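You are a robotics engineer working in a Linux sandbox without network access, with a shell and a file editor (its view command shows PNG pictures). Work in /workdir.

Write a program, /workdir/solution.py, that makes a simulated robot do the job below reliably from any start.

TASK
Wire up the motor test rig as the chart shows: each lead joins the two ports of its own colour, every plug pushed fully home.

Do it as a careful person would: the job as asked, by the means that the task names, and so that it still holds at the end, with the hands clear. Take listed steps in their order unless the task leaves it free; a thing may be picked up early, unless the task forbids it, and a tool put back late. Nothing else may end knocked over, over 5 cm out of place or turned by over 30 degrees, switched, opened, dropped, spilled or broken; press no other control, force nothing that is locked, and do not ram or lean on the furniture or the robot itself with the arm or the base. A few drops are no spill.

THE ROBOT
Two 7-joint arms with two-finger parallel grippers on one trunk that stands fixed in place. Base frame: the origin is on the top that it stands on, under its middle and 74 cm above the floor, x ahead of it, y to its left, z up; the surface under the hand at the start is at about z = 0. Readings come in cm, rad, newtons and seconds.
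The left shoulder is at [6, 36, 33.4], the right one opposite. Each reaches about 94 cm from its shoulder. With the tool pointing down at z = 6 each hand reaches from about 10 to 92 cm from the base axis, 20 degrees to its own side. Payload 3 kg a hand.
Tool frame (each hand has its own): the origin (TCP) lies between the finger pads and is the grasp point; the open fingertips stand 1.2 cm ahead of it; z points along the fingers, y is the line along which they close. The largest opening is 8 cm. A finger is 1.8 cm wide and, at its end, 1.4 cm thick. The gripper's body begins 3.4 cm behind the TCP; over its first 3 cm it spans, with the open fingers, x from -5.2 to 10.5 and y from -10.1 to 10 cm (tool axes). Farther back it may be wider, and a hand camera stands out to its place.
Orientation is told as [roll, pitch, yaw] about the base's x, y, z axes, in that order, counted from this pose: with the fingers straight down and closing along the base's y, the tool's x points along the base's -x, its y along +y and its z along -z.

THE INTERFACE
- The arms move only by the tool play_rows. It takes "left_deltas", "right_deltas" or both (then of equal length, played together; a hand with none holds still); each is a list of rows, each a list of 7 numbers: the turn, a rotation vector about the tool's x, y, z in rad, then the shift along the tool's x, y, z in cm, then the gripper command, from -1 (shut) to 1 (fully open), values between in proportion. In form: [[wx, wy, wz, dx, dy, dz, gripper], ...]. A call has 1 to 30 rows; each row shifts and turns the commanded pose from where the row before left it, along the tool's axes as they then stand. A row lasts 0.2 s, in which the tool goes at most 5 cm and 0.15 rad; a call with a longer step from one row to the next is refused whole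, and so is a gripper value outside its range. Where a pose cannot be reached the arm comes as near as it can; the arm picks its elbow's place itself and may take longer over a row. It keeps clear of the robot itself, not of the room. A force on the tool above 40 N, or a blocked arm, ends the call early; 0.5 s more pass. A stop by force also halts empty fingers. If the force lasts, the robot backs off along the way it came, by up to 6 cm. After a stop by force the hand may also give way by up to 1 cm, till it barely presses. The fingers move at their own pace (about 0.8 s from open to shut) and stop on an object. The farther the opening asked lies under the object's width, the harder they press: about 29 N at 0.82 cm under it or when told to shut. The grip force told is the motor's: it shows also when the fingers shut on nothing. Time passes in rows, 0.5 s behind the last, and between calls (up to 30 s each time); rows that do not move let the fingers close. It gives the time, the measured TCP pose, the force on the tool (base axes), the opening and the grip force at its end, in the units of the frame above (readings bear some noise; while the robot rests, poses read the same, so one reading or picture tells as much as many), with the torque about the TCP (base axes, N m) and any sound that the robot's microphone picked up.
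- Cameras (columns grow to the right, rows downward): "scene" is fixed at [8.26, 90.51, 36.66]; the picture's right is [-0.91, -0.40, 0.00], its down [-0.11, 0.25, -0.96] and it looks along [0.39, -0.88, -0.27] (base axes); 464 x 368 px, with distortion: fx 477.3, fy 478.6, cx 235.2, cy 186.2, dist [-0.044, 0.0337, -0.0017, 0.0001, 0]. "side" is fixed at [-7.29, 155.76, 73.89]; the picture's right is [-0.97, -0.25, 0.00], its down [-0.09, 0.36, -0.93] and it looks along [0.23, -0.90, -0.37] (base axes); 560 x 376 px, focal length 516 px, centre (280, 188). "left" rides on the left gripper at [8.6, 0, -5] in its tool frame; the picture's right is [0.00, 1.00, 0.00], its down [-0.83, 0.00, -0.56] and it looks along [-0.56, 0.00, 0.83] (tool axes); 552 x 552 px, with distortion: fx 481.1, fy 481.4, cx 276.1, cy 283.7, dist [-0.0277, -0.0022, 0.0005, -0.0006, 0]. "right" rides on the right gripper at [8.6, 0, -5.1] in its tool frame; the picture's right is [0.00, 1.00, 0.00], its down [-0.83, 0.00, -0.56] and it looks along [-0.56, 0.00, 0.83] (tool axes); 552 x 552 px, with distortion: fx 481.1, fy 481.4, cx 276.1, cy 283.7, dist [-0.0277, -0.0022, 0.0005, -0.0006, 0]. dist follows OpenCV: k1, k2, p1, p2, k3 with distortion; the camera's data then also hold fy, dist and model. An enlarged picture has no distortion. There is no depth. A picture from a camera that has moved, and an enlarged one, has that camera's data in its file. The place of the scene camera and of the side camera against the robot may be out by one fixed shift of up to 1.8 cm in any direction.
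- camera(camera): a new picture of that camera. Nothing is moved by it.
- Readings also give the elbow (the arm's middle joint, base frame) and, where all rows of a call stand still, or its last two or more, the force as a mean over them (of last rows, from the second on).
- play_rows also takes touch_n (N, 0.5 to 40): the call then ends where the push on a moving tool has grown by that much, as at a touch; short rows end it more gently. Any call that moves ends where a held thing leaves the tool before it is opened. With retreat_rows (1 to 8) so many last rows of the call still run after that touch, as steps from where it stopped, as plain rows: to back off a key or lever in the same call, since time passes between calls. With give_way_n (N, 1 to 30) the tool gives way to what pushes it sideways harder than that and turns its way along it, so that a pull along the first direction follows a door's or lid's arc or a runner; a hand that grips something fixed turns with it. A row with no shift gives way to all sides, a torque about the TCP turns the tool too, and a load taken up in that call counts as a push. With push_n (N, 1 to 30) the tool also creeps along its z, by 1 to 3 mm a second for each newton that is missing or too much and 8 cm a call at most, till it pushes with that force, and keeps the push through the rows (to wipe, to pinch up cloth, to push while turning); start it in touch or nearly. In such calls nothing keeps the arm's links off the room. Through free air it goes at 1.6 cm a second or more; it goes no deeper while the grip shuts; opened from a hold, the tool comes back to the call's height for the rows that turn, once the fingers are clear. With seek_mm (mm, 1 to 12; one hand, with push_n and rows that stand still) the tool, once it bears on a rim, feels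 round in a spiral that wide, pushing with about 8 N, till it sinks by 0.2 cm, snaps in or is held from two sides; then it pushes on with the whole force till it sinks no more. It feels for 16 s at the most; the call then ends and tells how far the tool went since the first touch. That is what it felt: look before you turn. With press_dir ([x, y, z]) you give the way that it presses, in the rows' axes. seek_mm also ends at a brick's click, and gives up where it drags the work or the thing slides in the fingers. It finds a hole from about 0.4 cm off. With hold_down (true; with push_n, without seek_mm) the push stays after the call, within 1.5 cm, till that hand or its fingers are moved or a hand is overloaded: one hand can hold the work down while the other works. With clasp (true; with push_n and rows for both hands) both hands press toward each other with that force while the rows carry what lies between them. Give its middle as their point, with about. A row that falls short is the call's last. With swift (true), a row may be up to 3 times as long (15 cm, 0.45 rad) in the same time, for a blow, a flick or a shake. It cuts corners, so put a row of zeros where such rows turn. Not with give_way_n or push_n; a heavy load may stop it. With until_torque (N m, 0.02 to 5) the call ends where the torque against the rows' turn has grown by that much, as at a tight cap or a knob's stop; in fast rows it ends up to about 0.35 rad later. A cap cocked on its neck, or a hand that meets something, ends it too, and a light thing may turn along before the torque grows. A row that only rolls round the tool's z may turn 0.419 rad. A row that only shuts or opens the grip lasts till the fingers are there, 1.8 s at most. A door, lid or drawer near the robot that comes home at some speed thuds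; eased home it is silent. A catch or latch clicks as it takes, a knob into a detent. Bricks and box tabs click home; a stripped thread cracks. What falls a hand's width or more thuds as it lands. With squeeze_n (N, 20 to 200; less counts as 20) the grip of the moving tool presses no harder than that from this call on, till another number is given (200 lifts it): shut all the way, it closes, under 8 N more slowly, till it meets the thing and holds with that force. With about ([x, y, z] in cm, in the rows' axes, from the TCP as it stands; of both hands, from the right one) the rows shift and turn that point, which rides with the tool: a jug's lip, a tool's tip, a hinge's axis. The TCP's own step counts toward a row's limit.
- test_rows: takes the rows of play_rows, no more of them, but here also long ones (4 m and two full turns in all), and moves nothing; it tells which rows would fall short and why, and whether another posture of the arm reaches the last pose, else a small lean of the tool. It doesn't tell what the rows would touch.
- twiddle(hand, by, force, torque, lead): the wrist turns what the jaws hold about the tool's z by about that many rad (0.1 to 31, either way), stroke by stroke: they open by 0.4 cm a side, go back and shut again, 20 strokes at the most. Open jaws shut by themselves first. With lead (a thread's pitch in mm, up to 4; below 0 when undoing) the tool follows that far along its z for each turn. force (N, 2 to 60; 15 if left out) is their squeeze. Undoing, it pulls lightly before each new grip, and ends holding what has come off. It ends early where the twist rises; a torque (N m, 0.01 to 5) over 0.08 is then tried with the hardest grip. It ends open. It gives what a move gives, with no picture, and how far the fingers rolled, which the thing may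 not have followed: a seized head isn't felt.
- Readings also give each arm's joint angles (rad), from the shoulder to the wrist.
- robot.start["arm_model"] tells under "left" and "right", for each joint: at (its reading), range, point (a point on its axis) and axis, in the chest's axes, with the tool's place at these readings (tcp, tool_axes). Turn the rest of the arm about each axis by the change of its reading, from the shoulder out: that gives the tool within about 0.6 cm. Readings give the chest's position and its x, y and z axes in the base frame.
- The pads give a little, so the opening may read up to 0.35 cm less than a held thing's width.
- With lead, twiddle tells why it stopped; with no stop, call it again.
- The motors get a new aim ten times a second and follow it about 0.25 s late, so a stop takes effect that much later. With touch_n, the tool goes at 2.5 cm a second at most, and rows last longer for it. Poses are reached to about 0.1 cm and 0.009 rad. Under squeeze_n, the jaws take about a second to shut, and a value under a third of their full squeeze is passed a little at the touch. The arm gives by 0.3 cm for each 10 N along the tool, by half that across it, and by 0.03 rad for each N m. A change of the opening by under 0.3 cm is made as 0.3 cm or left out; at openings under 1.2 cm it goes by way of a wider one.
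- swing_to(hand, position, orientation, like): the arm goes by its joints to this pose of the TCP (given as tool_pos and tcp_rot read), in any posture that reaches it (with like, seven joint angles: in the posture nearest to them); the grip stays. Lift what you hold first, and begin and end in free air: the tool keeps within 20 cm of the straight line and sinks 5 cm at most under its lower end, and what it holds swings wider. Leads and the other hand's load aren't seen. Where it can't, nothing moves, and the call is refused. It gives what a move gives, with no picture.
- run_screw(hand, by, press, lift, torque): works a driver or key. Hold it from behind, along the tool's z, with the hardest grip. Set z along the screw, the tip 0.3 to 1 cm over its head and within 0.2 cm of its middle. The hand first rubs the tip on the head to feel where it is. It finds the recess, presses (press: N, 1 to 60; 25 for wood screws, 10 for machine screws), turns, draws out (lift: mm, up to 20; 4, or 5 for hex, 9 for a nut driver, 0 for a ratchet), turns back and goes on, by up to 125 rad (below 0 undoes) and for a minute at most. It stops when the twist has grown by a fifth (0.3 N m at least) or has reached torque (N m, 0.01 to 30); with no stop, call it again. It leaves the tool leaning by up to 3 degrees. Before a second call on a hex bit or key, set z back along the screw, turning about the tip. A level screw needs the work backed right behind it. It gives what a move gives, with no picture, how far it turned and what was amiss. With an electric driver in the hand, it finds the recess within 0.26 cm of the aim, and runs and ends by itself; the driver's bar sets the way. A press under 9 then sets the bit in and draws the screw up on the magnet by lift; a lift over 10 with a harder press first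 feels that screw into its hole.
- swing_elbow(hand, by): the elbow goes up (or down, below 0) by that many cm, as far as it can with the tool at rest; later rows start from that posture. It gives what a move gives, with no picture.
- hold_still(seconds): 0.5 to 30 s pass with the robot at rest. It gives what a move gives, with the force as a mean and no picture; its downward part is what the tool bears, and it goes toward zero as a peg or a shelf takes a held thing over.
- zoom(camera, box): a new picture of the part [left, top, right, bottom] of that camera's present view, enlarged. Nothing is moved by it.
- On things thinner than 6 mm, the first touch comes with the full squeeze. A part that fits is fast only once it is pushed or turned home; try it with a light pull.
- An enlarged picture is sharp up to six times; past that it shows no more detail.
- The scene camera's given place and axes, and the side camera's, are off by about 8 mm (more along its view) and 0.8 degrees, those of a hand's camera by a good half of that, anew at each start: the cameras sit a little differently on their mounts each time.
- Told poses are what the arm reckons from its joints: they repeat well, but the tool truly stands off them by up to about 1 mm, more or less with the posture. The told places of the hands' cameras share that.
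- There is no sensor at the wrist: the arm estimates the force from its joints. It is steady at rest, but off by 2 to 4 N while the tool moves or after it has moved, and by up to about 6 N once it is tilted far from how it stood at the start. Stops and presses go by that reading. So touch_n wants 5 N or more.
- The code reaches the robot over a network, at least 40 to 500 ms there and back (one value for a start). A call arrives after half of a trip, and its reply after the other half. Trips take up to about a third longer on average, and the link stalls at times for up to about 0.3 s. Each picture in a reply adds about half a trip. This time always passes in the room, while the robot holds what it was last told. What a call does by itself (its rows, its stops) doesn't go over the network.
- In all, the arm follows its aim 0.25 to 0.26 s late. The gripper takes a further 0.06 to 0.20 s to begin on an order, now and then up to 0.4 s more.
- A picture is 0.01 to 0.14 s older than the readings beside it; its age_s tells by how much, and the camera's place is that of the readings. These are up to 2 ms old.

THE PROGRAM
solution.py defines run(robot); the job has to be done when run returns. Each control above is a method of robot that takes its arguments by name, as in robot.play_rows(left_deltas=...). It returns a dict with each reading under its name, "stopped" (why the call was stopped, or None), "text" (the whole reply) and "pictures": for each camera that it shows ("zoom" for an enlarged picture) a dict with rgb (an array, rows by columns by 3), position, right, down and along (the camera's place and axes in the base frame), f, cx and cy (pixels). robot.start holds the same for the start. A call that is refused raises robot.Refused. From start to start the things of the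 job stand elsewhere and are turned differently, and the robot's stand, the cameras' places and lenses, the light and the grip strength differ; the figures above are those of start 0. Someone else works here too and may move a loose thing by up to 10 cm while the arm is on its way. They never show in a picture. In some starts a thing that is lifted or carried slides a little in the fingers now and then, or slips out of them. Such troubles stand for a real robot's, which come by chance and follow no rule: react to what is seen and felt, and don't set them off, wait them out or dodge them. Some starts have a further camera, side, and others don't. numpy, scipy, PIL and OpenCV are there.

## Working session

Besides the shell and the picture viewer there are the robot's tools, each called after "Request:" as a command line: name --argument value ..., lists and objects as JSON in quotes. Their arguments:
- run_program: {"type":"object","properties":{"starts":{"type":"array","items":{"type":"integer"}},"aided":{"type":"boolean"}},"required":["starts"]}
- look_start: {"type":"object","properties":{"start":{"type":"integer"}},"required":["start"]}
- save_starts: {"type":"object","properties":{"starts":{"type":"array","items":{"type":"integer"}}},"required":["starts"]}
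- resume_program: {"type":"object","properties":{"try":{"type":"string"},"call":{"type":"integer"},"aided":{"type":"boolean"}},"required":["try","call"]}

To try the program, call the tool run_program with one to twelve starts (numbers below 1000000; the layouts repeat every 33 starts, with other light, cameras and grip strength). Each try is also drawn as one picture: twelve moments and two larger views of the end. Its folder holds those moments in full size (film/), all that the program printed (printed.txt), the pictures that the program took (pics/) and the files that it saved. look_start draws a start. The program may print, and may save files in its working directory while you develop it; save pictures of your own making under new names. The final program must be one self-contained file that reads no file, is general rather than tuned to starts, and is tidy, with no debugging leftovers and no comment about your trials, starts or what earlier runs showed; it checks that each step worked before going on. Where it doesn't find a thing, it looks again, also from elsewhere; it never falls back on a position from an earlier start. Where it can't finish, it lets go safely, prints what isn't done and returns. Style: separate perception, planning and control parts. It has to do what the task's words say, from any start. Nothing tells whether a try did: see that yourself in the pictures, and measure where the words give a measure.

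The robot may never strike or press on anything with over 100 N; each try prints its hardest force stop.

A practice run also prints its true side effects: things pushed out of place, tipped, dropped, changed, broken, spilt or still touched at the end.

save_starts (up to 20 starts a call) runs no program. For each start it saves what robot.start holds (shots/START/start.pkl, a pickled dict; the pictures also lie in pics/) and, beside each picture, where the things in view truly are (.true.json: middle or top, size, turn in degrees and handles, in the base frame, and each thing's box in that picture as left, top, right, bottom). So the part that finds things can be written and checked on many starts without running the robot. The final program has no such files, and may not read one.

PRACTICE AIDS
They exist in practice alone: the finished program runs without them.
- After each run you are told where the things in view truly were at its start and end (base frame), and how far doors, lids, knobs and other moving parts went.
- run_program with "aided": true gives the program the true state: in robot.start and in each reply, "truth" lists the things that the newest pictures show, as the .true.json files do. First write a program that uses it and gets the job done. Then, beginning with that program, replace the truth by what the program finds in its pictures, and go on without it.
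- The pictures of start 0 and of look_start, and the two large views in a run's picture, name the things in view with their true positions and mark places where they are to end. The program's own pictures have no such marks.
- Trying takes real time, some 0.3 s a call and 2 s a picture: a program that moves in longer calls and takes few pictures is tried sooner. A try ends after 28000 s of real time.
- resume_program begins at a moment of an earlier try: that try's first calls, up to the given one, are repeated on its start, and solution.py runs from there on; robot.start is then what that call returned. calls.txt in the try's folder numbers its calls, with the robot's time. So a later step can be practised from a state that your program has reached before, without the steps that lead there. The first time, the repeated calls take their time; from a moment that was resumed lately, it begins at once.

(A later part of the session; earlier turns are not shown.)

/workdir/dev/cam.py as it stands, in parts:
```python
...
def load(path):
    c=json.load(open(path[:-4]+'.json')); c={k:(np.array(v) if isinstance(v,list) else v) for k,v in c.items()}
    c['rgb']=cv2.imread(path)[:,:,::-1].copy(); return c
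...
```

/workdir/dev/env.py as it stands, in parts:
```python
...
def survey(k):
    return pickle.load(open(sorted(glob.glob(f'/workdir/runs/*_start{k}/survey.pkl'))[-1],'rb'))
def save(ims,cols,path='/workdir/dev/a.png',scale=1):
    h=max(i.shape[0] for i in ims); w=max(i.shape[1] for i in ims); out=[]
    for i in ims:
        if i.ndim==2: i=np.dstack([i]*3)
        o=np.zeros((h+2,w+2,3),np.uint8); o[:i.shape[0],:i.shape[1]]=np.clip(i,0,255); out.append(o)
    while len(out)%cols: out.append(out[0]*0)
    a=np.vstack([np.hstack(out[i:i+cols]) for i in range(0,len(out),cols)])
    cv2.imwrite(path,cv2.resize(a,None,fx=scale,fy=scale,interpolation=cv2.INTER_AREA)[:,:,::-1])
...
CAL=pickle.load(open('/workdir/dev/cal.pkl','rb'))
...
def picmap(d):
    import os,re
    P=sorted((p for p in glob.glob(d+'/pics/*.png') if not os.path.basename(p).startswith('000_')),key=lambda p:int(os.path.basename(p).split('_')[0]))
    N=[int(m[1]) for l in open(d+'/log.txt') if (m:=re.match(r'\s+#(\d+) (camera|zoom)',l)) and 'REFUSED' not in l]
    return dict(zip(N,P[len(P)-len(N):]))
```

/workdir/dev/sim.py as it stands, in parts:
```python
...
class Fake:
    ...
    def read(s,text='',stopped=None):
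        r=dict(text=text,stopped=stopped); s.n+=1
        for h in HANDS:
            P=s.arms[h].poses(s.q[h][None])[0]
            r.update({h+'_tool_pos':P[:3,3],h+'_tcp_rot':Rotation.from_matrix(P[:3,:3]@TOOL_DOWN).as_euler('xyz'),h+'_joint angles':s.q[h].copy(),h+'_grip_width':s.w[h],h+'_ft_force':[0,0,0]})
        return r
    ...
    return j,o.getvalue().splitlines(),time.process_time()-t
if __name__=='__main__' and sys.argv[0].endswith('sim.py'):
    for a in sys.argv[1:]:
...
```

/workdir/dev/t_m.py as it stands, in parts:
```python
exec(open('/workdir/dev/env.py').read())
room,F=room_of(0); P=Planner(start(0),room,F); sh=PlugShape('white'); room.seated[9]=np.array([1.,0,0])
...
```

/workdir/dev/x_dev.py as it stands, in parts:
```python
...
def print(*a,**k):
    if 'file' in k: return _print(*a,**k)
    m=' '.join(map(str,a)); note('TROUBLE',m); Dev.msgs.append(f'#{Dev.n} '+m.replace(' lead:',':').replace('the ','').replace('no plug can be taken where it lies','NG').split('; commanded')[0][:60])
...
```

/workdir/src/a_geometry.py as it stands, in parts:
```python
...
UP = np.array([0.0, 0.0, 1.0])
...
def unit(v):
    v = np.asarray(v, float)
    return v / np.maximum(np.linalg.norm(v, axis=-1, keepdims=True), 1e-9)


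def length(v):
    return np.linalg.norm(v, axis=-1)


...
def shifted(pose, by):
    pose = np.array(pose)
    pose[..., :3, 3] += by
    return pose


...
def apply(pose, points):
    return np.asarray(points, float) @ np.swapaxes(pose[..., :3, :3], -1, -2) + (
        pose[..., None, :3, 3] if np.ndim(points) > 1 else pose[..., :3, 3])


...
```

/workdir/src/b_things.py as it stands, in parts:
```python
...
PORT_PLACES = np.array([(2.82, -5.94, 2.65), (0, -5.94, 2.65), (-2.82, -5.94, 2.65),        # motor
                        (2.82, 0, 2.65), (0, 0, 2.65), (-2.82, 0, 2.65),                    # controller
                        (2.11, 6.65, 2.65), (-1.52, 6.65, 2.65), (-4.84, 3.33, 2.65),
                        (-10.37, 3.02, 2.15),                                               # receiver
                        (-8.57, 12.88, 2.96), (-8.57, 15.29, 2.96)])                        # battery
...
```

Request:
run_program --starts '[137,138,139,140,141,142,143,144,145,146,147,148]' --aided false

```text
start 137: the program ran to its end; ended at 1547 s after 838 calls; force stops 0; side effects: none; picture: runs/092_start137/film.png
truly, at the start (base frame, cm): red lead middle [40.8, 29.5, 0.3]; red plug middle [40.0, 21.6, 0.6], turned -167.0 degrees; red plug middle [44.4, 22.4, 0.6], turned -167.0 degrees; black lead middle [33.8, 30.1, 0.3]; black plug middle [31.2, 22.5, 0.6], turned 179.0 degrees; black plug middle [35.6, 22.3, 0.6], turned 180.0 degrees; blue lead middle [43.0, -29.9, 0.3]; blue plug middle [39.7, -22.6, 0.6], turned -169.0 degrees; blue plug middle [44.0, -22.0, 0.6], turned -170.0 degrees; yellow lead middle [22.6, -19.9, 0.3]; yellow plug middle [18.4, -12.9, 0.6], turned -174.0 degrees; yellow plug middle [22.8, -12.9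, 0.6], turned -177.0 degrees; orange lead middle [20.5, -32.0, 0.3]; orange plug middle [20.1, -24.1, 0.6], turned 170.0 degrees; orange plug middle [24.4, -25.1, 0.6], turned -178.0 degrees; white lead middle [24.6, 18.2, 0.3]
truly, at the end (base frame, cm): red lead middle [31.8, 3.2, 8.6]; red plug middle [29.2, 8.1, 4.0], turned -106.0 degrees; red plug middle [36.2, 1.9, 3.7], turned -29.0 degrees; black lead middle [33.6, 4.7, 9.1]; black plug middle [39.8, 1.9, 3.7], turned -120.0 degrees; black plug middle [29.2, 10.5, 4.0], turned 72.0 degrees; blue lead middle [39.6, -8.9, 10.1]; blue plug middle [40.5, -10.6, 3.7], turned -119.0 degrees; blue plug middle [40.5, -4.7, 3.7], turned -60.0 degrees; yellow lead middle [38.5, -6.0, 6.0]; yellow plug middle [37.7, -10.6, 3.7], turned 3.0 degrees; yellow plug middle [37.7, -4.7, 3.7], turned -174.0 degrees; orange lead middle [37.5, -8.1, 8.9]; orange plug middle [34.9, -4.7, 3.7], turned -152.0 degrees; orange plug middle [34.9, -10.6, 3.7], turned 180.0 degrees; white lead middle [29.7, 1.3, 7.8]
blue lead: no plug can be taken where it lies
All leads are wired.

start 138: the program ran to its end; ended at 2497 s after 1374 calls; force stops 3, the hardest at 40 N; side effects: none; picture: runs/092_start138/film.png
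truly, at the start (base frame, cm): red lead middle [39.9, 30.4, 0.3]; red plug middle [34.0, 25.1, 0.6], turned 150.0 degrees; red plug middle [37.8, 22.8, 0.6], turned 150.0 degrees; black lead middle [21.2, 28.3, 0.3]; black plug middle [21.3, 20.3, 0.6], turned -162.0 degrees; black plug middle [25.5, 21.5, 0.6], turned -161.0 degrees; blue lead middle [31.5, -24.9, 0.3]; blue plug middle [28.8, -17.3, 0.6], turned -174.0 degrees; blue plug middle [33.2, -17.1, 0.6], turned -175.0 degrees; yellow lead middle [23.3, -22.3, 0.3]; yellow plug middle [19.9, -15.1, 0.6], turned -169.0 degrees; yellow plug middle [24.3, -14.4, 0.6], turned -169.0 degrees; orange lead middle [6.9, -20.8, 0.3]; orange plug middle [2.9, -13.9, 0.6], turned -164.0 degrees; orange plug middle [7.2, -12.8, 0.6], turned -164.0 degrees; white lead middle [4.4, 17.3, 0.3]
truly, at the end (base frame, cm): red lead middle [24.2, 11.5, 9.4]; red plug middle [19.2, 13.1, 4.0], turned 117.0 degrees; red plug middle [26.2, 6.9, 3.7], turned 91.0 degrees; black lead middle [23.5, 9.9, 6.8]; black plug middle [29.8, 6.9, 3.7], turned -151.0 degrees; black plug middle [19.2, 15.5, 4.0], turned -2.0 degrees; blue lead middle [33.9, -2.6, 9.0]; blue plug middle [30.5, -5.6, 3.7], turned -90.0 degrees; blue plug middle [30.5, 0.3, 3.7], turned 169.0 degrees; yellow lead middle [27.5, -2.6, 5.0]; yellow plug middle [27.7, -5.6, 3.7], turned 17.0 degrees; yellow plug middle [27.7, 0.3, 3.7], turned 101.0 degrees; orange lead middle [23.3, -2.4, 5.5]; orange plug middle [24.9, -5.6, 3.7], turned -58.0 degrees; orange plug middle [24.9, 0.3, 3.7], turned 31.0 degrees; white lead middle [21.2, 6.4, 7.5]
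blue lead: no plug can be taken where it lies
orange lead: no plug can be taken where it lies
orange lead: the grasp missed
orange lead: no plug can be taken where it lies
orange lead: a plug is out of its port again
orange lead: the plug sits badly in the fingers
white lead: no plug can be taken where it lies
white lead: there is no way to lay the lead down
All leads are wired.

start 139: the program ran to its end; ended at 1645 s after 914 calls; force stops 0; side effects: none; picture: runs/092_start139/film.png
truly, at the start (base frame, cm): red lead middle [50.6, 29.7, 0.3]; red plug middle [47.3, 22.4, 0.6], turned 174.0 degrees; red plug middle [51.7, 21.8, 0.6], turned 174.0 degrees; black lead middle [37.5, 31.8, 0.3]; black plug middle [34.2, 24.5, 0.6], turned 173.0 degrees; black plug middle [38.6, 23.9, 0.6], turned 174.0 degrees; blue lead middle [45.0, -23.1, 0.3]; blue plug middle [44.1, -15.1, 0.6], turned -156.0 degrees; yellow lead middle [33.3, -23.1, 0.3]; yellow plug middle [30.1, -15.8, 0.6], turned -170.0 degrees; yellow plug middle [34.4, -15.2, 0.6], turned -170.0 degrees; orange lead middle [18.4, -15.7, 0.3]; orange plug middle [19.2, -7.8, 0.6], turned 160.0 degrees; orange plug middle [23.3, -9.4, 0.6], turned 160.0 degrees; white lead middle [19.6, 20.2, 0.3]; white plug middle [16.3, 13.2, 0.6], turned -138.0 degrees
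truly, at the end (base frame, cm): red lead middle [31.8, 7.9, 9.9]; red plug middle [29.2, 13.1, 4.0], turned -117.0 degrees; red plug middle [36.2, 6.9, 3.7], turned 63.0 degrees; black lead middle [33.7, 10.2, 6.4]; black plug middle [39.8, 6.9, 3.7], turned 33.0 degrees; black plug middle [29.2, 15.5, 4.0], turned 0.0 degrees; blue lead middle [43.3, -1.9, 9.4]; blue plug middle [40.5, -5.6, 3.7], turned -90.0 degrees; blue plug middle [40.5, 0.3, 3.7], turned 133.0 degrees; yellow lead middle [38.5, -0.1, 5.9]; yellow plug middle [37.7, -5.6, 3.7], turned 30.0 degrees; yellow plug middle [37.7, 0.3, 3.7], turned 136.0 degrees; orange lead middle [35.7, -1.4, 5.9]; orange plug middle [34.9, -5.6, 3.7], turned 45.0 degrees; orange plug middle [34.9, 0.3, 3.7], turned 98.0 degrees; white lead middle [31.2, 0.4, 7.8]
black lead: the plug does not look home
yellow lead: a plug stands 0.30 cm high
yellow lead: the plug does not look home
All leads are wired.

start 140: the program ran to its end; ended at 1756 s after 954 calls; force stops 1, the hardest at 40 N; side effects: none; picture: runs/092_start140/film.png
truly, at the start (base frame, cm): red lead middle [44.4, 34.8, 0.3]; red plug middle [40.0, 28.1, 0.6], turned 165.0 degrees; red plug middle [44.2, 26.8, 0.6], turned 165.0 degrees; black lead middle [32.8, 34.2, 0.3]; black plug middle [31.6, 26.3, 0.6], turned -171.0 degrees; black plug middle [36.0, 26.9, 0.6], turned -170.0 degrees; blue lead middle [50.8, -24.6, 0.3]; blue plug middle [44.7, -19.3, 0.6], turned -144.0 degrees; blue plug middle [48.4, -16.9, 0.6], turned -145.0 degrees; yellow lead middle [35.7, -29.1, 0.3]; yellow plug middle [31.1, -22.6, 0.6], turned -159.0 degrees; yellow plug middle [35.3, -21.1, 0.6], turned -159.0 degrees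; orange lead middle [23.7, -19.5, 0.3]; orange plug middle [17.4, -14.5, 0.6], turned -143.0 degrees; orange plug middle [21.0, -12.0, 0.6], turned -143.0 degrees; white lead middle [25.6, 26.9, 0.3]
truly, at the end (base frame, cm): red lead middle [35.0, 11.4, 8.5]; red plug middle [29.2, 13.1, 4.0], turned -89.0 degrees; red plug middle [36.2, 6.9, 3.7], turned 111.0 degrees; black lead middle [35.4, 12.5, 9.7]; black plug middle [39.8, 6.9, 3.7], turned 61.0 degrees; black plug middle [29.2, 15.5, 4.0], turned 135.0 degrees; blue lead middle [43.6, -1.9, 6.6]; blue plug middle [40.5, -5.6, 3.7], turned -29.0 degrees; blue plug middle [40.5, 0.3, 3.7], turned 75.0 degrees; yellow lead middle [40.8, -2.4, 7.7]; yellow plug middle [37.7, 0.3, 3.7], turned -149.0 degrees; yellow plug middle [37.7, -5.6, 3.7], turned -180.0 degrees; orange lead middle [36.3, 0.2, 6.5]; orange plug middle [34.9, -5.6, 3.7], turned -1.0 degrees; orange plug middle [34.9, 0.3, 3.7], turned 166.0 degrees; white lead middle [29.5, 2.6, 5.7]
white lead: the hands cannot meet
red lead: the right hand did not get there (stopped in row 6 (right hand): the held thing left the tool; the commanded pose is now the measured one)
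All leads are wired.

start 141: the program ran to its end; ended at 1893 s after 947 calls; force stops 0; side effects: none; picture: runs/092_start141/film.png
truly, at the start (base frame, cm): red lead middle [45.2, 30.4, 0.3]; red plug middle [40.6, 24.0, 0.6], turned 163.0 degrees; red plug middle [44.7, 22.5, 0.6], turned 163.0 degrees; black lead middle [33.8, 32.9, 0.3]; black plug middle [30.5, 25.6, 0.6], turned 173.0 degrees; black plug middle [34.8, 25.0, 0.6], turned 174.0 degrees; blue lead middle [41.8, -29.0, 0.3]; blue plug middle [42.9, -21.6, 0.6], turned 156.0 degrees; blue plug middle [45.2, -21.8, 0.6], turned 171.0 degrees; yellow lead middle [34.9, -26.1, 0.3]; yellow plug middle [32.1, -18.4, 0.6], turned -170.0 degrees; yellow plug middle [36.6, -18.6, 0.6], turned -174.0 degrees; orange lead middle [20.7, -20.9, 0.3]; orange plug middle [16.7, -14.0, 0.6], turned -165.0 degrees; orange plug middle [21.0, -12.9, 0.6], turned -165.0 degrees; white lead middle [18.2, 20.9, 0.3]
truly, at the end (base frame, cm): red lead middle [33.7, 10.9, 6.0]; red plug middle [29.2, 13.1, 4.0], turned -89.0 degrees; red plug middle [36.2, 6.9, 3.7], turned 153.0 degrees; black lead middle [35.9, 12.5, 6.7]; black plug middle [29.2, 15.5, 4.0], turned -110.0 degrees; black plug middle [39.8, 6.9, 3.7], turned 121.0 degrees; blue lead middle [42.6, -1.2, 8.7]; blue plug middle [40.5, -5.6, 3.7], turned 117.0 degrees; blue plug middle [40.5, 0.3, 3.7], turned 44.0 degrees; yellow lead middle [40.1, -0.4, 7.3]; yellow plug middle [37.7, -5.6, 3.7], turned -91.0 degrees; yellow plug middle [37.7, 0.3, 3.7], turned 106.0 degrees; orange lead middle [37.4, -4.1, 9.1]; orange plug middle [34.9, 0.3, 3.7], turned -169.0 degrees; orange plug middle [34.9, -5.6, 3.7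], turned 76.0 degrees; white lead middle [32.5, 4.9, 5.7]
blue lead: something is in the fingers' way
blue lead: something is in the fingers' way
blue lead: no plug can be taken where it lies
All leads are wired.

start 142: the program ran to its end; ended at 1543 s after 916 calls; force stops 0; side effects: none; picture: runs/092_start142/film.png
truly, at the start (base frame, cm): red lead middle [38.1, 34.6, 0.3]; red plug middle [40.5, 27.0, 0.6], turned -144.0 degrees; red plug middle [44.2, 29.5, 0.6], turned -145.0 degrees; black lead middle [19.1, 22.2, 0.3]; black plug middle [19.7, 14.2, 0.6], turned -158.0 degrees; black plug middle [23.8, 15.7, 0.6], turned -158.0 degrees; blue lead middle [42.5, -26.6, 0.3]; blue plug middle [45.1, -19.0, 0.6], turned 179.0 degrees; yellow lead middle [34.0, -24.4, 0.3]; yellow plug middle [30.5, -17.2, 0.6], turned -168.0 degrees; orange lead middle [13.9, -19.7, 0.3]; orange plug middle [14.5, -11.8, 0.6], turned 162.0 degrees; orange plug middle [18.6, -13.3, 0.6], turned 162.0 degrees; white lead middle [35.2, 27.8, 0.3]; white plug middle [34.7, 20.1, 0.6], turned -151.0 degrees; white plug middle [39.0, 21.0, 0.6], turned -146.0 degrees
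truly, at the end (base frame, cm): red lead middle [32.5, 11.8, 5.8]; red plug middle [29.2, 13.1, 4.0], turned 163.0 degrees; red plug middle [36.2, 6.9, 3.7], turned -132.0 degrees; black lead middle [33.8, 9.8, 9.8]; black plug middle [39.8, 6.9, 3.7], turned -136.0 degrees; black plug middle [29.2, 15.5, 4.0], turned 13.0 degrees; blue lead middle [44.0, -2.1, 9.1]; blue plug middle [40.5, -5.6, 3.7], turned -92.0 degrees; blue plug middle [40.5, 0.3, 3.7], turned 134.0 degrees; yellow lead middle [40.9, -1.4, 8.6]; yellow plug middle [37.7, -5.6, 3.7], turned -47.0 degrees; yellow plug middle [37.7, 0.3, 3.7], turned 127.0 degrees; orange lead middle [37.2, -4.1, 9.5]; orange plug middle [34.9, 0.3, 3.7], turned 179.0 degrees; orange plug middle [34.9, -5.6, 3.7], turned 74.0 degrees; white lead middle [31.6, 0.6, 8.6]
white lead: something is in the fingers' way
white lead: something is in the fingers' way
white lead: no plug can be taken where it lies
All leads are wired.

start 143: the program ran to its end; ended at 1895 s after 938 calls; force stops 0; side effects: none; picture: runs/092_start143/film.png
truly, at the start (base frame, cm): red lead middle [43.9, 33.7, 0.3]; red plug middle [42.1, 25.9, 0.6], turned -175.0 degrees; red plug middle [46.4, 26.2, 0.6], turned -175.0 degrees; black lead middle [33.4, 31.5, 0.3]; black plug middle [30.4, 24.1, 0.6], turned 175.0 degrees; black plug middle [34.7, 23.6, 0.6], turned 176.0 degrees; blue lead middle [44.9, -23.5, 0.3]; blue plug middle [39.6, -17.6, 0.6], turned -152.0 degrees; blue plug middle [43.5, -15.6, 0.6], turned -153.0 degrees; yellow lead middle [30.2, -24.3, 0.3]; yellow plug middle [30.9, -16.4, 0.6], turned 160.0 degrees; yellow plug middle [35.0, -18.0, 0.6], turned 160.0 degrees;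 orange lead middle [16.2, -17.0, 0.3]; orange plug middle [14.9, -9.1, 0.6], turned 176.0 degrees; orange plug middle [19.2, -9.6, 0.6], turned 176.0 degrees; white lead middle [17.9, 19.7, 0.3]
truly, at the end (base frame, cm): red lead middle [34.9, 11.1, 8.7]; red plug middle [29.2, 13.1, 4.0], turned -89.0 degrees; red plug middle [36.2, 6.9, 3.7], turned 59.0 degrees; black lead middle [35.3, 12.1, 6.1]; black plug middle [29.2, 15.5, 4.0], turned -149.0 degrees; black plug middle [39.8, 6.9, 3.7], turned 149.0 degrees; blue lead middle [43.8, -1.3, 7.3]; blue plug middle [40.5, -5.6, 3.7], turned -46.0 degrees; blue plug middle [40.5, 0.3, 3.7], turned 112.0 degrees; yellow lead middle [40.6, -2.9, 8.6]; yellow plug middle [37.7, 0.3, 3.7], turned -146.0 degrees; yellow plug middle [37.7, -5.6, 3.7], turned 153.0 degrees; orange lead middle [37.9, -2.6, 8.1]; orange plug middle [34.9, 0.3, 3.7], turned -150.0 degrees; orange plug middle [34.9, -5.6, 3.7], turned 179.0 degrees; white lead middle [31.0, 0.4, 8.1]
red lead: the grasp missed
All leads are wired.

start 144: the program ran to its end; ended at 1693 s after 998 calls; force stops 0; side effects: none; picture: runs/092_start144/film.png
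truly, at the start (base frame, cm): red lead middle [41.2, 33.6, 0.3]; red plug middle [40.0, 25.7, 0.6], turned -171.0 degrees; red plug middle [44.3, 26.3, 0.6], turned -171.0 degrees; black lead middle [35.8, 28.8, 0.3]; black plug middle [31.4, 22.1, 0.6], turned 165.0 degrees; black plug middle [35.6, 20.8, 0.6], turned 165.0 degrees; blue lead middle [40.9, -24.8, 0.3]; blue plug middle [39.2, -16.9, 0.6], turned 179.0 degrees; blue plug middle [43.6, -17.2, 0.6], turned 178.0 degrees; yellow lead middle [32.5, -26.0, 0.3]; yellow plug middle [31.3, -18.1, 0.6], turned 175.0 degrees; yellow plug middle [35.6, -18.6, 0.6], turned 175.0 degrees; orange lead middle [19.7, -16.9, 0.3]; orange plug middle [19.5, -9.0, 0.6], turned 167.0 degrees; orange plug middle [23.7, -10.1, 0.6], turned 167.0 degrees; white lead middle [14.8, 18.1, 0.3]
truly, at the end (base frame, cm): red lead middle [35.9, 9.1, 5.3]; red plug middle [29.3, 13.1, 4.0], turned -88.0 degrees; red plug middle [36.2, 6.9, 3.7], turned 60.0 degrees; black lead middle [35.8, 13.1, 7.9]; black plug middle [29.2, 15.5, 4.0], turned 165.0 degrees; black plug middle [39.8, 6.9, 3.9], turned 150.0 degrees; blue lead middle [43.7, -1.8, 9.3]; blue plug middle [40.5, -5.6, 3.7], turned -89.0 degrees; blue plug middle [40.5, 0.3, 3.7], turned 135.0 degrees; yellow lead middle [40.4, -3.6, 9.3]; yellow plug middle [37.7, 0.3, 3.7], turned -157.0 degrees; yellow plug middle [37.7, -5.6, 3.7], turned 91.0 degrees; orange lead middle [37.8, -0.7, 8.1]; orange plug middle [34.9, -5.6, 3.7], turned -90.0 degrees; orange plug middle [34.9, 0.3, 3.7], turned 131.0 degrees; white lead middle [30.9, 0.3, 8.2]
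orange lead: something is in the fingers' way
red lead: the plug does not look home
black lead: the plug does not look home
black lead: a plug stands 0.32 cm high
All leads are wired.

start 145: the program ran to its end; ended at 1562 s after 795 calls; force stops 0; side effects: none; picture: runs/092_start145/film.png
truly, at the start (base frame, cm): red lead middle [43.9, 34.7, 0.3]; red plug middle [39.3, 28.2, 0.6], turned 163.0 degrees; red plug middle [43.4, 26.8, 0.6], turned 162.0 degrees; black lead middle [34.6, 28.2, 0.3]; black plug middle [32.5, 20.5, 0.6], turned -178.0 degrees; black plug middle [36.9, 20.6, 0.6], turned -177.0 degrees; blue lead middle [42.8, -29.5, 0.3]; blue plug middle [40.3, -22.0, 0.6], turned -176.0 degrees; blue plug middle [44.8, -21.8, 0.6], turned 95.0 degrees; yellow lead middle [43.6, -23.2, 0.3]; yellow plug middle [41.1, -15.7, 0.6], turned -176.0 degrees; yellow plug middle [45.5, -15.5, 0.6], turned -176.0 degrees; orange lead middle [25.0, -26.3, 0.3]; orange plug middle [21.2, -19.3, 0.6], turned -166.0 degrees; orange plug middle [25.5, -18.4, 0.6], turned -166.0 degrees; white lead middle [11.1, 18.6, 0.3]
truly, at the end (base frame, cm): red lead middle [34.1, 8.9, 9.3]; red plug middle [29.2, 13.1, 4.0], turned -76.0 degrees; red plug middle [36.2, 6.9, 3.7], turned 62.0 degrees; black lead middle [33.6, 9.1, 8.8]; black plug middle [39.8, 6.9, 3.7], turned -122.0 degrees; black plug middle [29.2, 15.5, 4.0], turned 2.0 degrees; blue lead middle [43.6, -2.4, 9.6]; blue plug middle [40.5, -5.6, 3.7], turned -90.0 degrees; blue plug middle [40.5, 0.3, 3.7], turned 134.0 degrees; yellow lead middle [39.7, -3.4, 9.6]; yellow plug middle [37.7, 0.3, 3.7], turned -121.0 degrees; yellow plug middle [37.7, -5.6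, 3.7], turned 180.0 degrees; orange lead middle [37.5, -3.7, 8.6]; orange plug middle [34.9, 0.3, 3.7], turned -151.0 degrees; orange plug middle [34.9, -5.6, 3.7], turned -165.0 degrees; white lead middle [32.6, 3.5, 6.4]
All leads are wired.

start 146: the program ran to its end; ended at 1640 s after 785 calls; force stops 0; side effects: none; picture: runs/092_start146/film.png
truly, at the start (base frame, cm): red lead middle [38.4, 34.8, 0.4]; red plug middle [40.5, 26.9, 0.6], turned -47.0 degrees; red plug middle [44.6, 29.8, 0.6], turned 45.0 degrees; black lead middle [37.0, 35.4, 0.5]; black plug middle [32.3, 28.8, 0.6], turned 153.0 degrees; black plug middle [36.2, 27.5, 0.6], turned 137.0 degrees; blue lead middle [41.6, -24.0, 0.3]; blue plug middle [38.9, -16.5, 0.6], turned -174.0 degrees; blue plug middle [43.3, -16.2, 0.6], turned -175.0 degrees; yellow lead middle [33.5, -27.0, 0.3]; yellow plug middle [30.0, -19.8, 0.6], turned -168.0 degrees; yellow plug middle [34.4, -19.0, 0.6], turned -168.0 degrees; orange lead middle [15.7, -18.0, 0.3]; orange plug middle [17.3, -10.2, 0.6], turned 154.0 degrees; orange plug middle [21.2, -12.3, 0.6], turned 154.0 degrees; white lead middle [15.2, 21.6, 0.3]
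truly, at the end (base frame, cm): red lead middle [34.6, 11.0, 5.8]; red plug middle [29.2, 13.1, 4.0], turned -90.0 degrees; red plug middle [36.2, 6.9, 3.7], turned 43.0 degrees; black lead middle [35.1, 11.6, 7.3]; black plug middle [29.2, 15.5, 4.0], turned 77.0 degrees; black plug middle [39.8, 6.9, 3.7], turned -104.0 degrees; blue lead middle [43.7, -2.3, 9.2]; blue plug middle [40.5, -5.6, 3.7], turned -89.0 degrees; blue plug middle [40.5, 0.3, 3.7], turned 122.0 degrees; yellow lead middle [40.4, -2.4, 9.6]; yellow plug middle [37.7, -5.6, 3.7], turned 11.0 degrees; yellow plug middle [37.7, 0.3, 3.7], turned 151.0 degrees; orange lead middle [36.8, -4.5, 9.6]; orange plug middle [34.9, 0.2, 3.7], turned 179.0 degrees; orange plug middle [34.9, -5.6, 3.7], turned 75.0 degrees; white lead middle [31.3, 6.2, 6.6]
All leads are wired.

start 147: the program ran to its end; ended at 2746 s after 1493 calls; force stops 0; side effects: none; picture: runs/092_start147/film.png
truly, at the start (base frame, cm): red lead middle [43.8, 28.8, 0.3]; red plug middle [41.6, 21.1, 0.6], turned -177.0 degrees; red plug middle [46.0, 21.1, 0.6], turned -177.0 degrees; black lead middle [20.4, 23.0, 0.3]; black plug middle [20.0, 15.1, 0.6], turned -165.0 degrees; black plug middle [24.2, 16.1, 0.6], turned -166.0 degrees; blue lead middle [45.7, -24.6, 0.3]; blue plug middle [42.5, -17.3, 0.6], turned -170.0 degrees; blue plug middle [46.9, -16.7, 0.6], turned -171.0 degrees; yellow lead middle [38.4, -26.4, 0.3]; yellow plug middle [32.9, -20.7, 0.6], turned -150.0 degrees; yellow plug middle [36.8, -18.6, 0.6], turned -150.0 degrees; orange lead middle [23.3, -23.7, 0.3]; orange plug middle [19.4, -16.8, 0.6], turned -165.0 degrees; orange plug middle [23.7, -15.7,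 0.6], turned -165.0 degrees; white lead middle [20.1, 31.4, 0.3]
truly, at the end (base frame, cm): red lead middle [35.4, 10.8, 9.6]; red plug middle [29.2, 13.1, 4.0], turned -88.0 degrees; red plug middle [36.2, 6.9, 3.7], turned 60.0 degrees; black lead middle [33.8, 12.5, 7.9]; black plug middle [29.2, 15.5, 4.0], turned 136.0 degrees; black plug middle [39.8, 6.9, 3.7], turned 120.0 degrees; blue lead middle [43.3, -1.5, 5.9]; blue plug middle [40.5, -5.6, 3.7], turned -89.0 degrees; blue plug middle [40.5, 0.3, 3.7], turned 89.0 degrees; yellow lead middle [36.9, -3.3, 8.1]; yellow plug middle [37.7, -5.6, 3.7], turned 0.0 degrees; yellow plug middle [37.7, 0.3, 3.7], turned 179.0 degrees; orange lead middle [37.5, -3.4, 9.0]; orange plug middle [34.9, 0.3, 3.7], turned -120.0 degrees; orange plug middle [34.9, -5.6, 3.7], turned 137.0 degrees; white lead middle [32.2, 1.2, 6.6]
white lead: a plug is out of its port again
white lead: a plug is out of its port again
white lead: no plug can be taken where it lies
white lead: a plug is out of its port again
white lead: no loose plug was found
red lead: the right hand did not get there (stopped in row 5 (right hand): the held thing left the tool; the commanded pose is now the measured one)
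black lead: there is no way to the lead
black lead: the plug does not look home
black lead: the right hand did not get there (stopped in row 4 (right hand): the held thing left the tool; the commanded pose is now the measured one)
white lead: no plug can be taken where it lies
All leads are wired.

start 148: the program ran to its end; ended at 1506 s after 809 calls; force stops 0; side effects: none; picture: runs/092_start148/film.png
truly, at the start (base frame, cm): red lead middle [50.6, 32.8, 0.3]; red plug middle [45.6, 26.7, 0.6], turned 159.0 degrees; red plug middle [49.6, 24.9, 0.6], turned 159.0 degrees; black lead middle [29.9, 31.4, 0.3]; black plug middle [32.3, 23.8, 0.6], turned -145.0 degrees; black plug middle [35.9, 26.2, 0.6], turned -145.0 degrees; blue lead middle [40.5, -22.9, 0.3]; blue plug middle [40.1, -14.9, 0.6], turned 169.0 degrees; blue plug middle [44.4, -15.9, 0.6], turned 169.0 degrees; yellow lead middle [31.6, -25.1, 0.3]; yellow plug middle [30.7, -17.2, 0.6], turned 172.0 degrees; yellow plug middle [35.1, -17.9, 0.6], turned 172.0 degrees; orange lead middle [17.4, -17.0, 0.3]; orange plug middle [12.3, -11.0, 0.6], turned -154.0 degrees; orange plug middle [16.3, -9.1, 0.6], turned -154.0 degrees; white lead middle [20.7, 31.0, 0.3]
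truly, at the end (base frame, cm): red lead middle [34.7, 10.8, 8.0]; red plug middle [29.2, 13.1, 4.0], turned -90.0 degrees; red plug middle [36.2, 6.9, 3.7], turned 149.0 degrees; black lead middle [35.1, 12.0, 9.3]; black plug middle [39.8, 6.9, 3.7], turned -28.0 degrees; black plug middle [29.2, 15.5, 4.0], turned 91.0 degrees; blue lead middle [42.6, -1.9, 10.4]; blue plug middle [40.5, -5.6, 3.7], turned -46.0 degrees; blue plug middle [40.5, 0.3, 3.7], turned -165.0 degrees; yellow lead middle [39.0, 0.3, 6.2]; yellow plug middle [37.7, -5.6, 3.7], turned -76.0 degrees; yellow plug middle [37.7, 0.3, 3.7], turned 131.0 degrees; orange lead middle [37.9, -3.0, 9.1]; orange plug middle [34.9, 0.3, 3.7], turned -165.0 degrees; orange plug middle [34.9, -5.6, 3.7], turned 74.0 degrees; white lead middle [31.1, 0.6, 8.8]
All leads are wired.
```

```bash
cd /workdir; ls runs/092_start144; tail -75 runs/092_start144/calls.txt | cut -c1-170; ls runs/092_start144/pics | tail -50 | tr '\n' ' '
```

```text
calls.txt
film
film.png
pics
printed.txt
solution.py
924 1608.1 s play_rows
925 1610.1 s play_rows
926 1611.1 s play_rows
927 1612.2 s play_rows
928 1614.4 s play_rows
929 1616.7 s play_rows
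930 1618.2 s play_rows
931 1619.4 s play_rows
932 1619.6 s zoom
933 1620.9 s play_rows
934 1622.2 s play_rows
935 1624.4 s play_rows
936 1629.2 s play_rows
937 1632.2 s play_rows
938 1633.5 s play_rows
939 1634.8 s play_rows
940 1641.3 s play_rows
941 1642.6 s play_rows
942 1645.0 s swing_to
943 1646.3 s swing_to
944 1648.6 s swing_to
945 1650.3 s swing_to
946 1650.4 s zoom
947 1650.8 s zoom
948 1651.2 s zoom
949 1651.6 s zoom
950 1652.0 s zoom
951 1652.4 s zoom
952 1652.7 s zoom
953 1653.1 s zoom
954 1653.5 s zoom
955 1653.8 s zoom
956 1654.2 s zoom
957 1654.6 s zoom
958 1657.1 s swing_to
959 1658.4 s swing_to
960 1658.5 s zoom
961 1658.9 s zoom
962 1659.3 s zoom
963 1659.6 s zoom
964 1660.0 s zoom
965 1660.4 s zoom
966 1660.7 s zoom
967 1661.1 s zoom
968 1661.5 s zoom
969 1661.8 s zoom
970 1662.2 s zoom
971 1662.5 s zoom
972 1665.3 s swing_to
973 1667.9 s swing_to
974 1668.1 s zoom
975 1668.4 s zoom
976 1668.8 s zoom
977 1669.2 s zoom
978 1669.6 s zoom
979 1669.9 s zoom
980 1672.6 s swing_to
981 1674.8 s swing_to
982 1676.6 s swing_to
983 1677.8 s play_rows
984 1680.1 s swing_to
985 1681.8 s swing_to
986 1682.0 s zoom
987 1682.4 s zoom
988 1682.8 s zoom
989 1683.2 s zoom
990 1683.5 s zoom
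991 1683.9 s zoom
992 1686.5 s swing_to
993 1686.7 s zoom
994 1687.1 s zoom
995 1687.5 s zoom
996 1689.7 s swing_to
997 1689.9 s zoom
998 1692.6 s swing_to
947_zoom.json 947_zoom.png 948_zoom.json 948_zoom.png 949_zoom.json 949_zoom.png 950_zoom.json 950_zoom.png 951_zoom.json 951_zoom.png 952_zoom.json 952_zoom.png 953_zoom.json 953_zoom.png 954_zoom.json 954_zoom.png 955_zoom.json 955_zoom.png 956_zoom.json 956_zoom.png 959_zoom.json 959_zoom.png 960_zoom.json 960_zoom.png 961_zoom.json 961_zoom.png 962_zoom.json 962_zoom.png 963_zoom.json 963_zoom.png 964_zoom.json 964_zoom.png 970_zoom.json 970_zoom.png 971_zoom.json 971_zoom.png 972_zoom.json 972_zoom.png 973_zoom.json 973_zoom.png 975_zoom.json 975_zoom.png 976_zoom.json 976_zoom.png 978_zoom.json 978_zoom.png 979_zoom.json 979_zoom.png 996_zoom.json 996_zoom.png 
```

```bash
cd /workdir && sed -n '/^class PortWatch/,$p' src/d3_plugs.py; cat src/h2_eyes.py; sed -n '/^def fit_plug/,/^def /p' src/d3_plugs.py
```

```text
class PortWatch:
    """What close views from one side after another show of a port and of the plug in it."""

    HOME = 0.1          # a plug that stands higher than this over its seat is not home

    def __init__(self, port, shape):
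        self.port, self.shape = port, shape
        self.signs = 0.0        # over 0 for a plug in the port, under 0 for an open hole
        self.rises, self.weights = [], []

    def take_in(self, view, rig):
        """Measure the plug against the port's disc, which leaves out the errors of the camera's place."""
        place = apply(rig, PORT_PLACES[self.port])
        offset = locate_discs(view, place[None], 0.2, 0.45)[0] - place
        seen = length(offset) < 0.35
        seat = shifted(seated_pose(rig, self.port, self.shape), offset if seen else np.zeros(3))
        pose, (fit,) = max((fit_plug([view], [0.01 if seen else 0.08], self.shape, shifted(seat, rise * UP),
                                     (0.02, 0.02, 0.3, 0.01, 0.01), 0.0, (0.2, 0.12, 0.1)) for rise in (0, 0.4, 0.8)),
                           key=lambda result: result[1])
        self.signs += np.clip(10 * (fit - 0.48), -1.5, 1.5)
        self.signs -= 2 * (hole_contrast(view, rig, self.port, self.shape.keyed) > 0.38)
        self.rises.append((pose - seat)[2, 3])
        self.weights.append(max(fit - 0.42, 0.01) * length(unit(view.place - place)[:2]) * (1 if seen else 0.2))

    def is_plain(self, weight):
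        """Whether the port is open, or views of so much weight agree that its plug is home."""
        home = np.dot(self.weights, np.where(np.abs(self.rises) < self.HOME, 1, -2)) > weight
        return self.signs < -3.1 or self.signs > 1 and home

    def is_empty(self):
        return self.signs < 0

    def is_amiss(self):
        """Whether a single view gives cause to look again."""
        return self.is_empty() or self.rise() > 1.5 * self.HOME

    def rise(self):
        order = np.argsort(self.rises)
        sums = np.cumsum(np.take(self.weights, order))
        return self.rises[order[np.searchsorted(sums, sums[-1] / 2)]]
class Eyes:
    """The hands' cameras, with what is known of their mounts and colours."""

    def __init__(self, hands, arms):
        self.hands, self.arms = hands, arms
        self.lenses = {hand: View(hands.reading["pictures"][hand]) for hand in HANDS}
        self.fittings = {hand: inverse(hands.pose(hand)) @ self.lenses[hand].told for hand in HANDS}
        self.mounts = {hand: np.eye(4) for hand in HANDS}
        self.palettes = dict.fromkeys(HANDS)

    def robot_balls(self, hand):
        """The hand's fingers and the other arm, which its camera may see."""
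        partner, width = other(hand), self.hands.width(hand)
        fingers = finger_balls(width) + (0, 0, 0, 0.3 * (width > 5))
        centres, radii = self.arms[partner].balls(self.hands.joints(partner)[None], self.hands.width(partner))
        return np.vstack([centres[0], apply(self.hands.pose(hand), fingers[:, :3])]), np.r_[radii, fingers[:, 3]]

    def view(self, hand):
        return View(self.hands.picture(hand), self.mounts[hand], self.robot_balls(hand), self.palettes[hand])

    def close_view(self, hand, point, size):
        """An enlarged picture of a region `size` wide around the point."""
        lens = self.lenses[hand]
        lens.pose = self.hands.pose(hand) @ self.fittings[hand] @ self.mounts[hand]
        bounds = np.array(lens.image.shape[1::-1])
        half = np.clip(lens.scale(point) * size / 2, bounds[0] / 12, bounds.min() / 2)
        middle = np.clip(lens.project(point), half, bounds - half)
        picture = self.hands.enlarged(hand, np.r_[middle - half, middle + half])
        return View(picture, self.mounts[hand], self.robot_balls(hand), self.palettes[hand], size)

    def port_view(self, hand, place):
        return self.close_view(hand, place + 1.5 * UP, 6)

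    def grip_view(self, hand, holder, point, size):
        """A close view of what the holder has in its fingers; the point and the view are in that tool's frame."""
        tool = self.hands.pose(holder)
        view = self.close_view(hand, apply(tool, point), size)
        view.pose = inverse(tool) @ view.pose
        return view
def fit_plug(*arguments):
    """Like fit_outline, but gives for each view the share of the outline that fits."""
    pose, misses = fit_outline(*arguments)
    return pose, [np.sum(np.abs(miss) < 0.045) / (len(miss) + 10) for miss in misses]


def fit_blade(views, doubts, shape, guess, spread):
```

```bash
cd /workdir && cat runs/092_start144/printed.txt; ls runs/092_start144/pics | grep png | sort -n | tail -70 | tr '\n' ' '; ls runs/092_start144/pics | wc -l; grep -c "zoom\|camera" runs/092_start144/calls.txt; cat runs/092_start144/pics/996_zoom.json | tr -d ' \n' | cut -c1-600
```

```text
orange lead: something is in the fingers' way
red lead: the plug does not look home
black lead: the plug does not look home
black lead: a plug stands 0.32 cm high
All leads are wired.
940_zoom.png 941_zoom.png 942_zoom.png 945_zoom.png 946_zoom.png 947_zoom.png 948_zoom.png 949_zoom.png 950_zoom.png 951_zoom.png 952_zoom.png 953_zoom.png 954_zoom.png 955_zoom.png 956_zoom.png 959_zoom.png 960_zoom.png 961_zoom.png 962_zoom.png 963_zoom.png 964_zoom.png 970_zoom.png 971_zoom.png 972_zoom.png 973_zoom.png 975_zoom.png 976_zoom.png 978_zoom.png 979_zoom.png 996_zoom.png 1011_zoom.png 1012_zoom.png 1013_zoom.png 1014_zoom.png 1015_zoom.png 1016_zoom.png 1017_zoom.png 1018_zoom.png 1019_zoom.png 1020_zoom.png 1021_zoom.png 1022_zoom.png 1025_zoom.png 1026_zoom.png 1027_zoom.png 1028_zoom.png 1029_zoom.png 1030_zoom.png 1031_zoom.png 1032_zoom.png 1033_zoom.png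 1034_zoom.png 1035_zoom.png 1036_zoom.png 1039_zoom.png 1040_zoom.png 1041_zoom.png 1042_zoom.png 1043_zoom.png 1044_zoom.png 1051_zoom.png 1052_zoom.png 1053_zoom.png 1054_zoom.png 1055_zoom.png 1056_zoom.png 1058_zoom.png 1059_zoom.png 1060_zoom.png 1062_zoom.png 550
271
{"position":[35.55,-0.73,12.03],"right":[-0.8667,0.4987,0.0112],"down":[0.418,0.7138,0.5619],"along":[0.2723,0.4917,-0.8271],"f":1049.5,"cx":251.6,"cy":29.9,"age_s":0.093}
```

```bash
cd /workdir && cat > dev/zu.py <<'EOF'
# zu.py GLOB ports n [cols] : the last n port zooms of each run, found by where they aim
exec(open('/workdir/dev/env.py').read())
import os
def rig_of(k):
    off={5:(0,-5,0),25:(0,-5,0),6:(-10,0,0),20:(-5,0,0)}.get(k%33,(0,0,0)); return shifted(CAL[0]['left'][1],off)
def zooms(d):
    k=int(d.split('start')[-1]); ports=apply(rig_of(k),PORT_PLACES)+1.5*UP; out=[]
    for p in sorted(glob.glob(d+'/pics/*_zoom.json'),key=lambda p:int(os.path.basename(p).split('_')[0])):
        c=json.load(open(p)); h=252; ray=unit(np.array(c['along'])+(h-c['cx'])/c['f']*np.array(c['right'])+(h-c['cy'])/c['f']*np.array(c['down']))
        g=length(np.cross(ports-c['position'],ray)); i=g.argmin()
        if g[i]<.8 and abs(length(ports[i]-c['position'])*504/c['f']-6)<1.2: out.append((i,p[:-5]+'.png',length(ports[i]-c['position'])))
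    return out
if __name__=='__main__':
    ims=[]; n=int(sys.argv[3])
    for d in sorted(glob.glob('/workdir/runs/'+sys.argv[1])):
        Z=zooms(d)
        for p in map(int,sys.argv[2].split(',')):
            for _,f,far in [z for z in Z if z[0]==p][-n:]:
                im=np.clip(cv2.resize(cv2.imread(f)[:,:,::-1],(300,300),interpolation=cv2.INTER_AREA)*(1.8 if p in(6,11) else 1.15),0,255).astype(np.uint8)
                cv2.putText(im,f'{d[-3:]} p{p} {os.path.basename(f).split("_")[0]}',(3,16),0,.55,(255,0,255),1); ims.append(im)
    cols=int(sys.argv[4]) if len(sys.argv)>4 else 6
    save(ims,cols,scale=min(1.2,4.8/cols))
EOF
python3 dev/zu.py '092_start144' 6 12 4
```

```text
(no output)
```

View /workdir/dev/a.png

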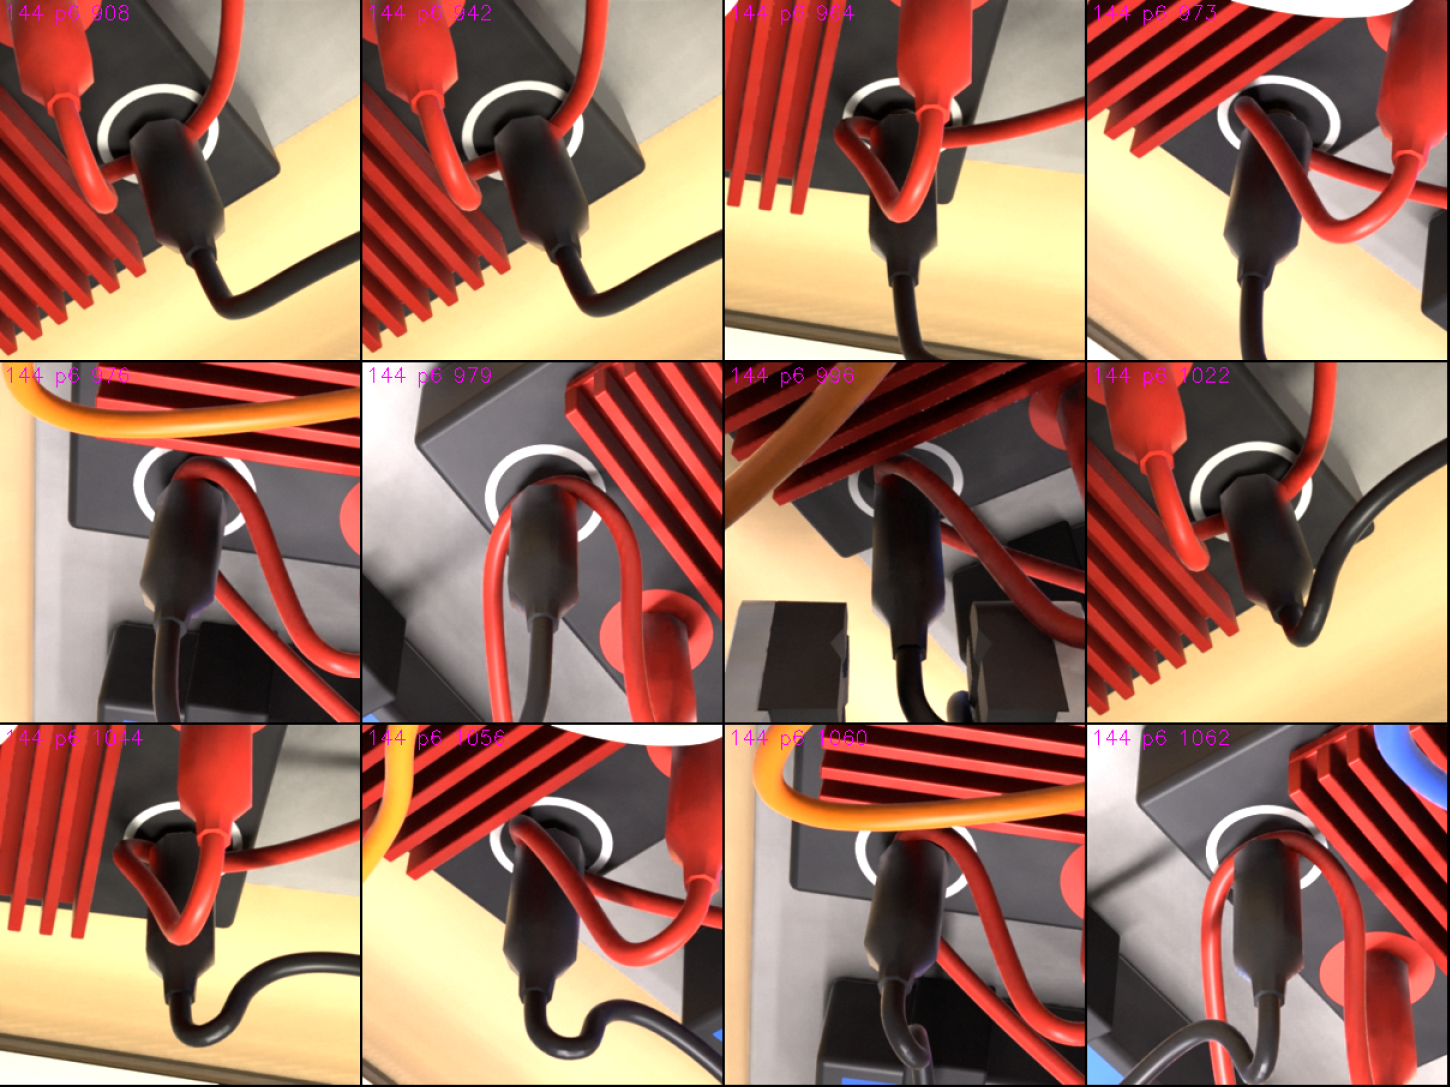

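```bash
cd /workdir && cat > dev/hi.py <<'EOF'
exec(open('/workdir/dev/env.py').read())
import re
for d in sorted(sum([glob.glob('/workdir/runs/'+g) for g in sys.argv[1:]],[])):
    L=open(d+'/log.txt').read().split('\n'); ev={}
    ports={int(l.split()[3]) for l in L if l.startswith('> seat_again')}
    for p in ports:
        s=[]
        for i,l in enumerate(L):
            if l.startswith('> seat_again') and int(l.split()[3])==p:
                j=next((k for k in range(i+1,len(L)) if L[k].startswith(('> leave_plug','TROUBLE'))),i)
                s.append('['+('OUT' if any(x.startswith('> push_') for x in L[i:j]) else 'push')+('*' if any('snap' in x for x in L[i:j]) else '')+('!' if L[j].startswith('TR') else '')+']')
            elif l.startswith('> leave_plug') and l.split()[3].endswith(f'>{p}'): s.append('L')
            elif l.startswith(f'   port {p} '):
                m=re.match(r'\s+port \d+ \[(.*?)\] (.*)',l); r=np.fromstring(m[1],sep=' '); t=re.findall(r'-?\d\.\d',m[2].replace('float64',''))
                t='t'+t[0] if t else 't?'
                if not s or s[-1]!=t: s.append(t)
        print(d[-12:],p,' '.join(s)[:200])
EOF
python3 dev/hi.py '077*' '078*' '084*' '085*' '089*' '091*' | head -60; python3 dev/zu.py '092*' 8,9 1 6
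```

```text
/077_start80 7 L t0.3 [push] L t0.2 L t0.1 [OUT*] L t0.0 t-0.0 t0.0
/078_start82 4 L t0.0 [push] L t0.0
/078_start82 6 L t0.2 [push] L t0.2 L t0.0
/078_start84 8 L t? L t? [push] L t? L t?
/078_start84 2 L t0.0 t0.3 [push] L t0.0 L t0.0
/078_start84 4 L t0.1 [push!] t0.0
/078_start85 9 L t? [push] L t? L t?
/078_start85 6 L t0.0 t0.1 [push] L t0.0
/078_start86 9 L t? [push] L t? L t? L t?
/078_start86 10 L t-0.0 L t0.2 [push] L t0.2 [OUT*] L t-0.0
/084_start93 2 L t0.2 [push] L t0.2 [OUT*] L t0.0 t0.1 [push] L t0.0
/084_start93 3 L t0.0 t0.2 [push] L t0.0 L t0.0 L t0.0 L t0.0
/084_start93 5 t? L t0.0 [push] L t0.0
085_start104 9 L t? L t? [push] L t? L t? L t?
085_start104 10 L t-0.0 L t0.2 [push] L t0.2 t?
085_start105 11 t? L t-0.0 [push!] t-0.0 [OUT*] L t-0.0 [push] L t-0.0
085_start112 11 L t-0.0 L t-0.0 [push] L t-0.0 [OUT!] t?
089_start113 4 L t0.0 [push] L t0.0
089_start115 0 L t-0.0 t0.0 t? L t0.3 [push] L t0.3 [OUT*] L t0.1 [push] L t0.1
089_start115 3 L t0.0 L t0.2 [push] L t0.2 [OUT*] L t0.2 [push] L t0.2 [OUT*] L t0.2 [push] L t0.2 [push!] t0.2 [push!]
089_start117 6 t? L t0.0 [push] L t0.0 [OUT!] L t0.0
089_start123 8 L t? [push!] t? L t?
091_start125 9 L t? [push] L t?
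091_start133 10 L t0.0 t0.1 [push] L t0.0
091_start134 9 L t? [push] L t? [OUT*] L t?
091_start135 9 L t? [push] L t?
091_start136 6 L t0.3 [push] L t0.3 [OUT*] L t-0.0
```

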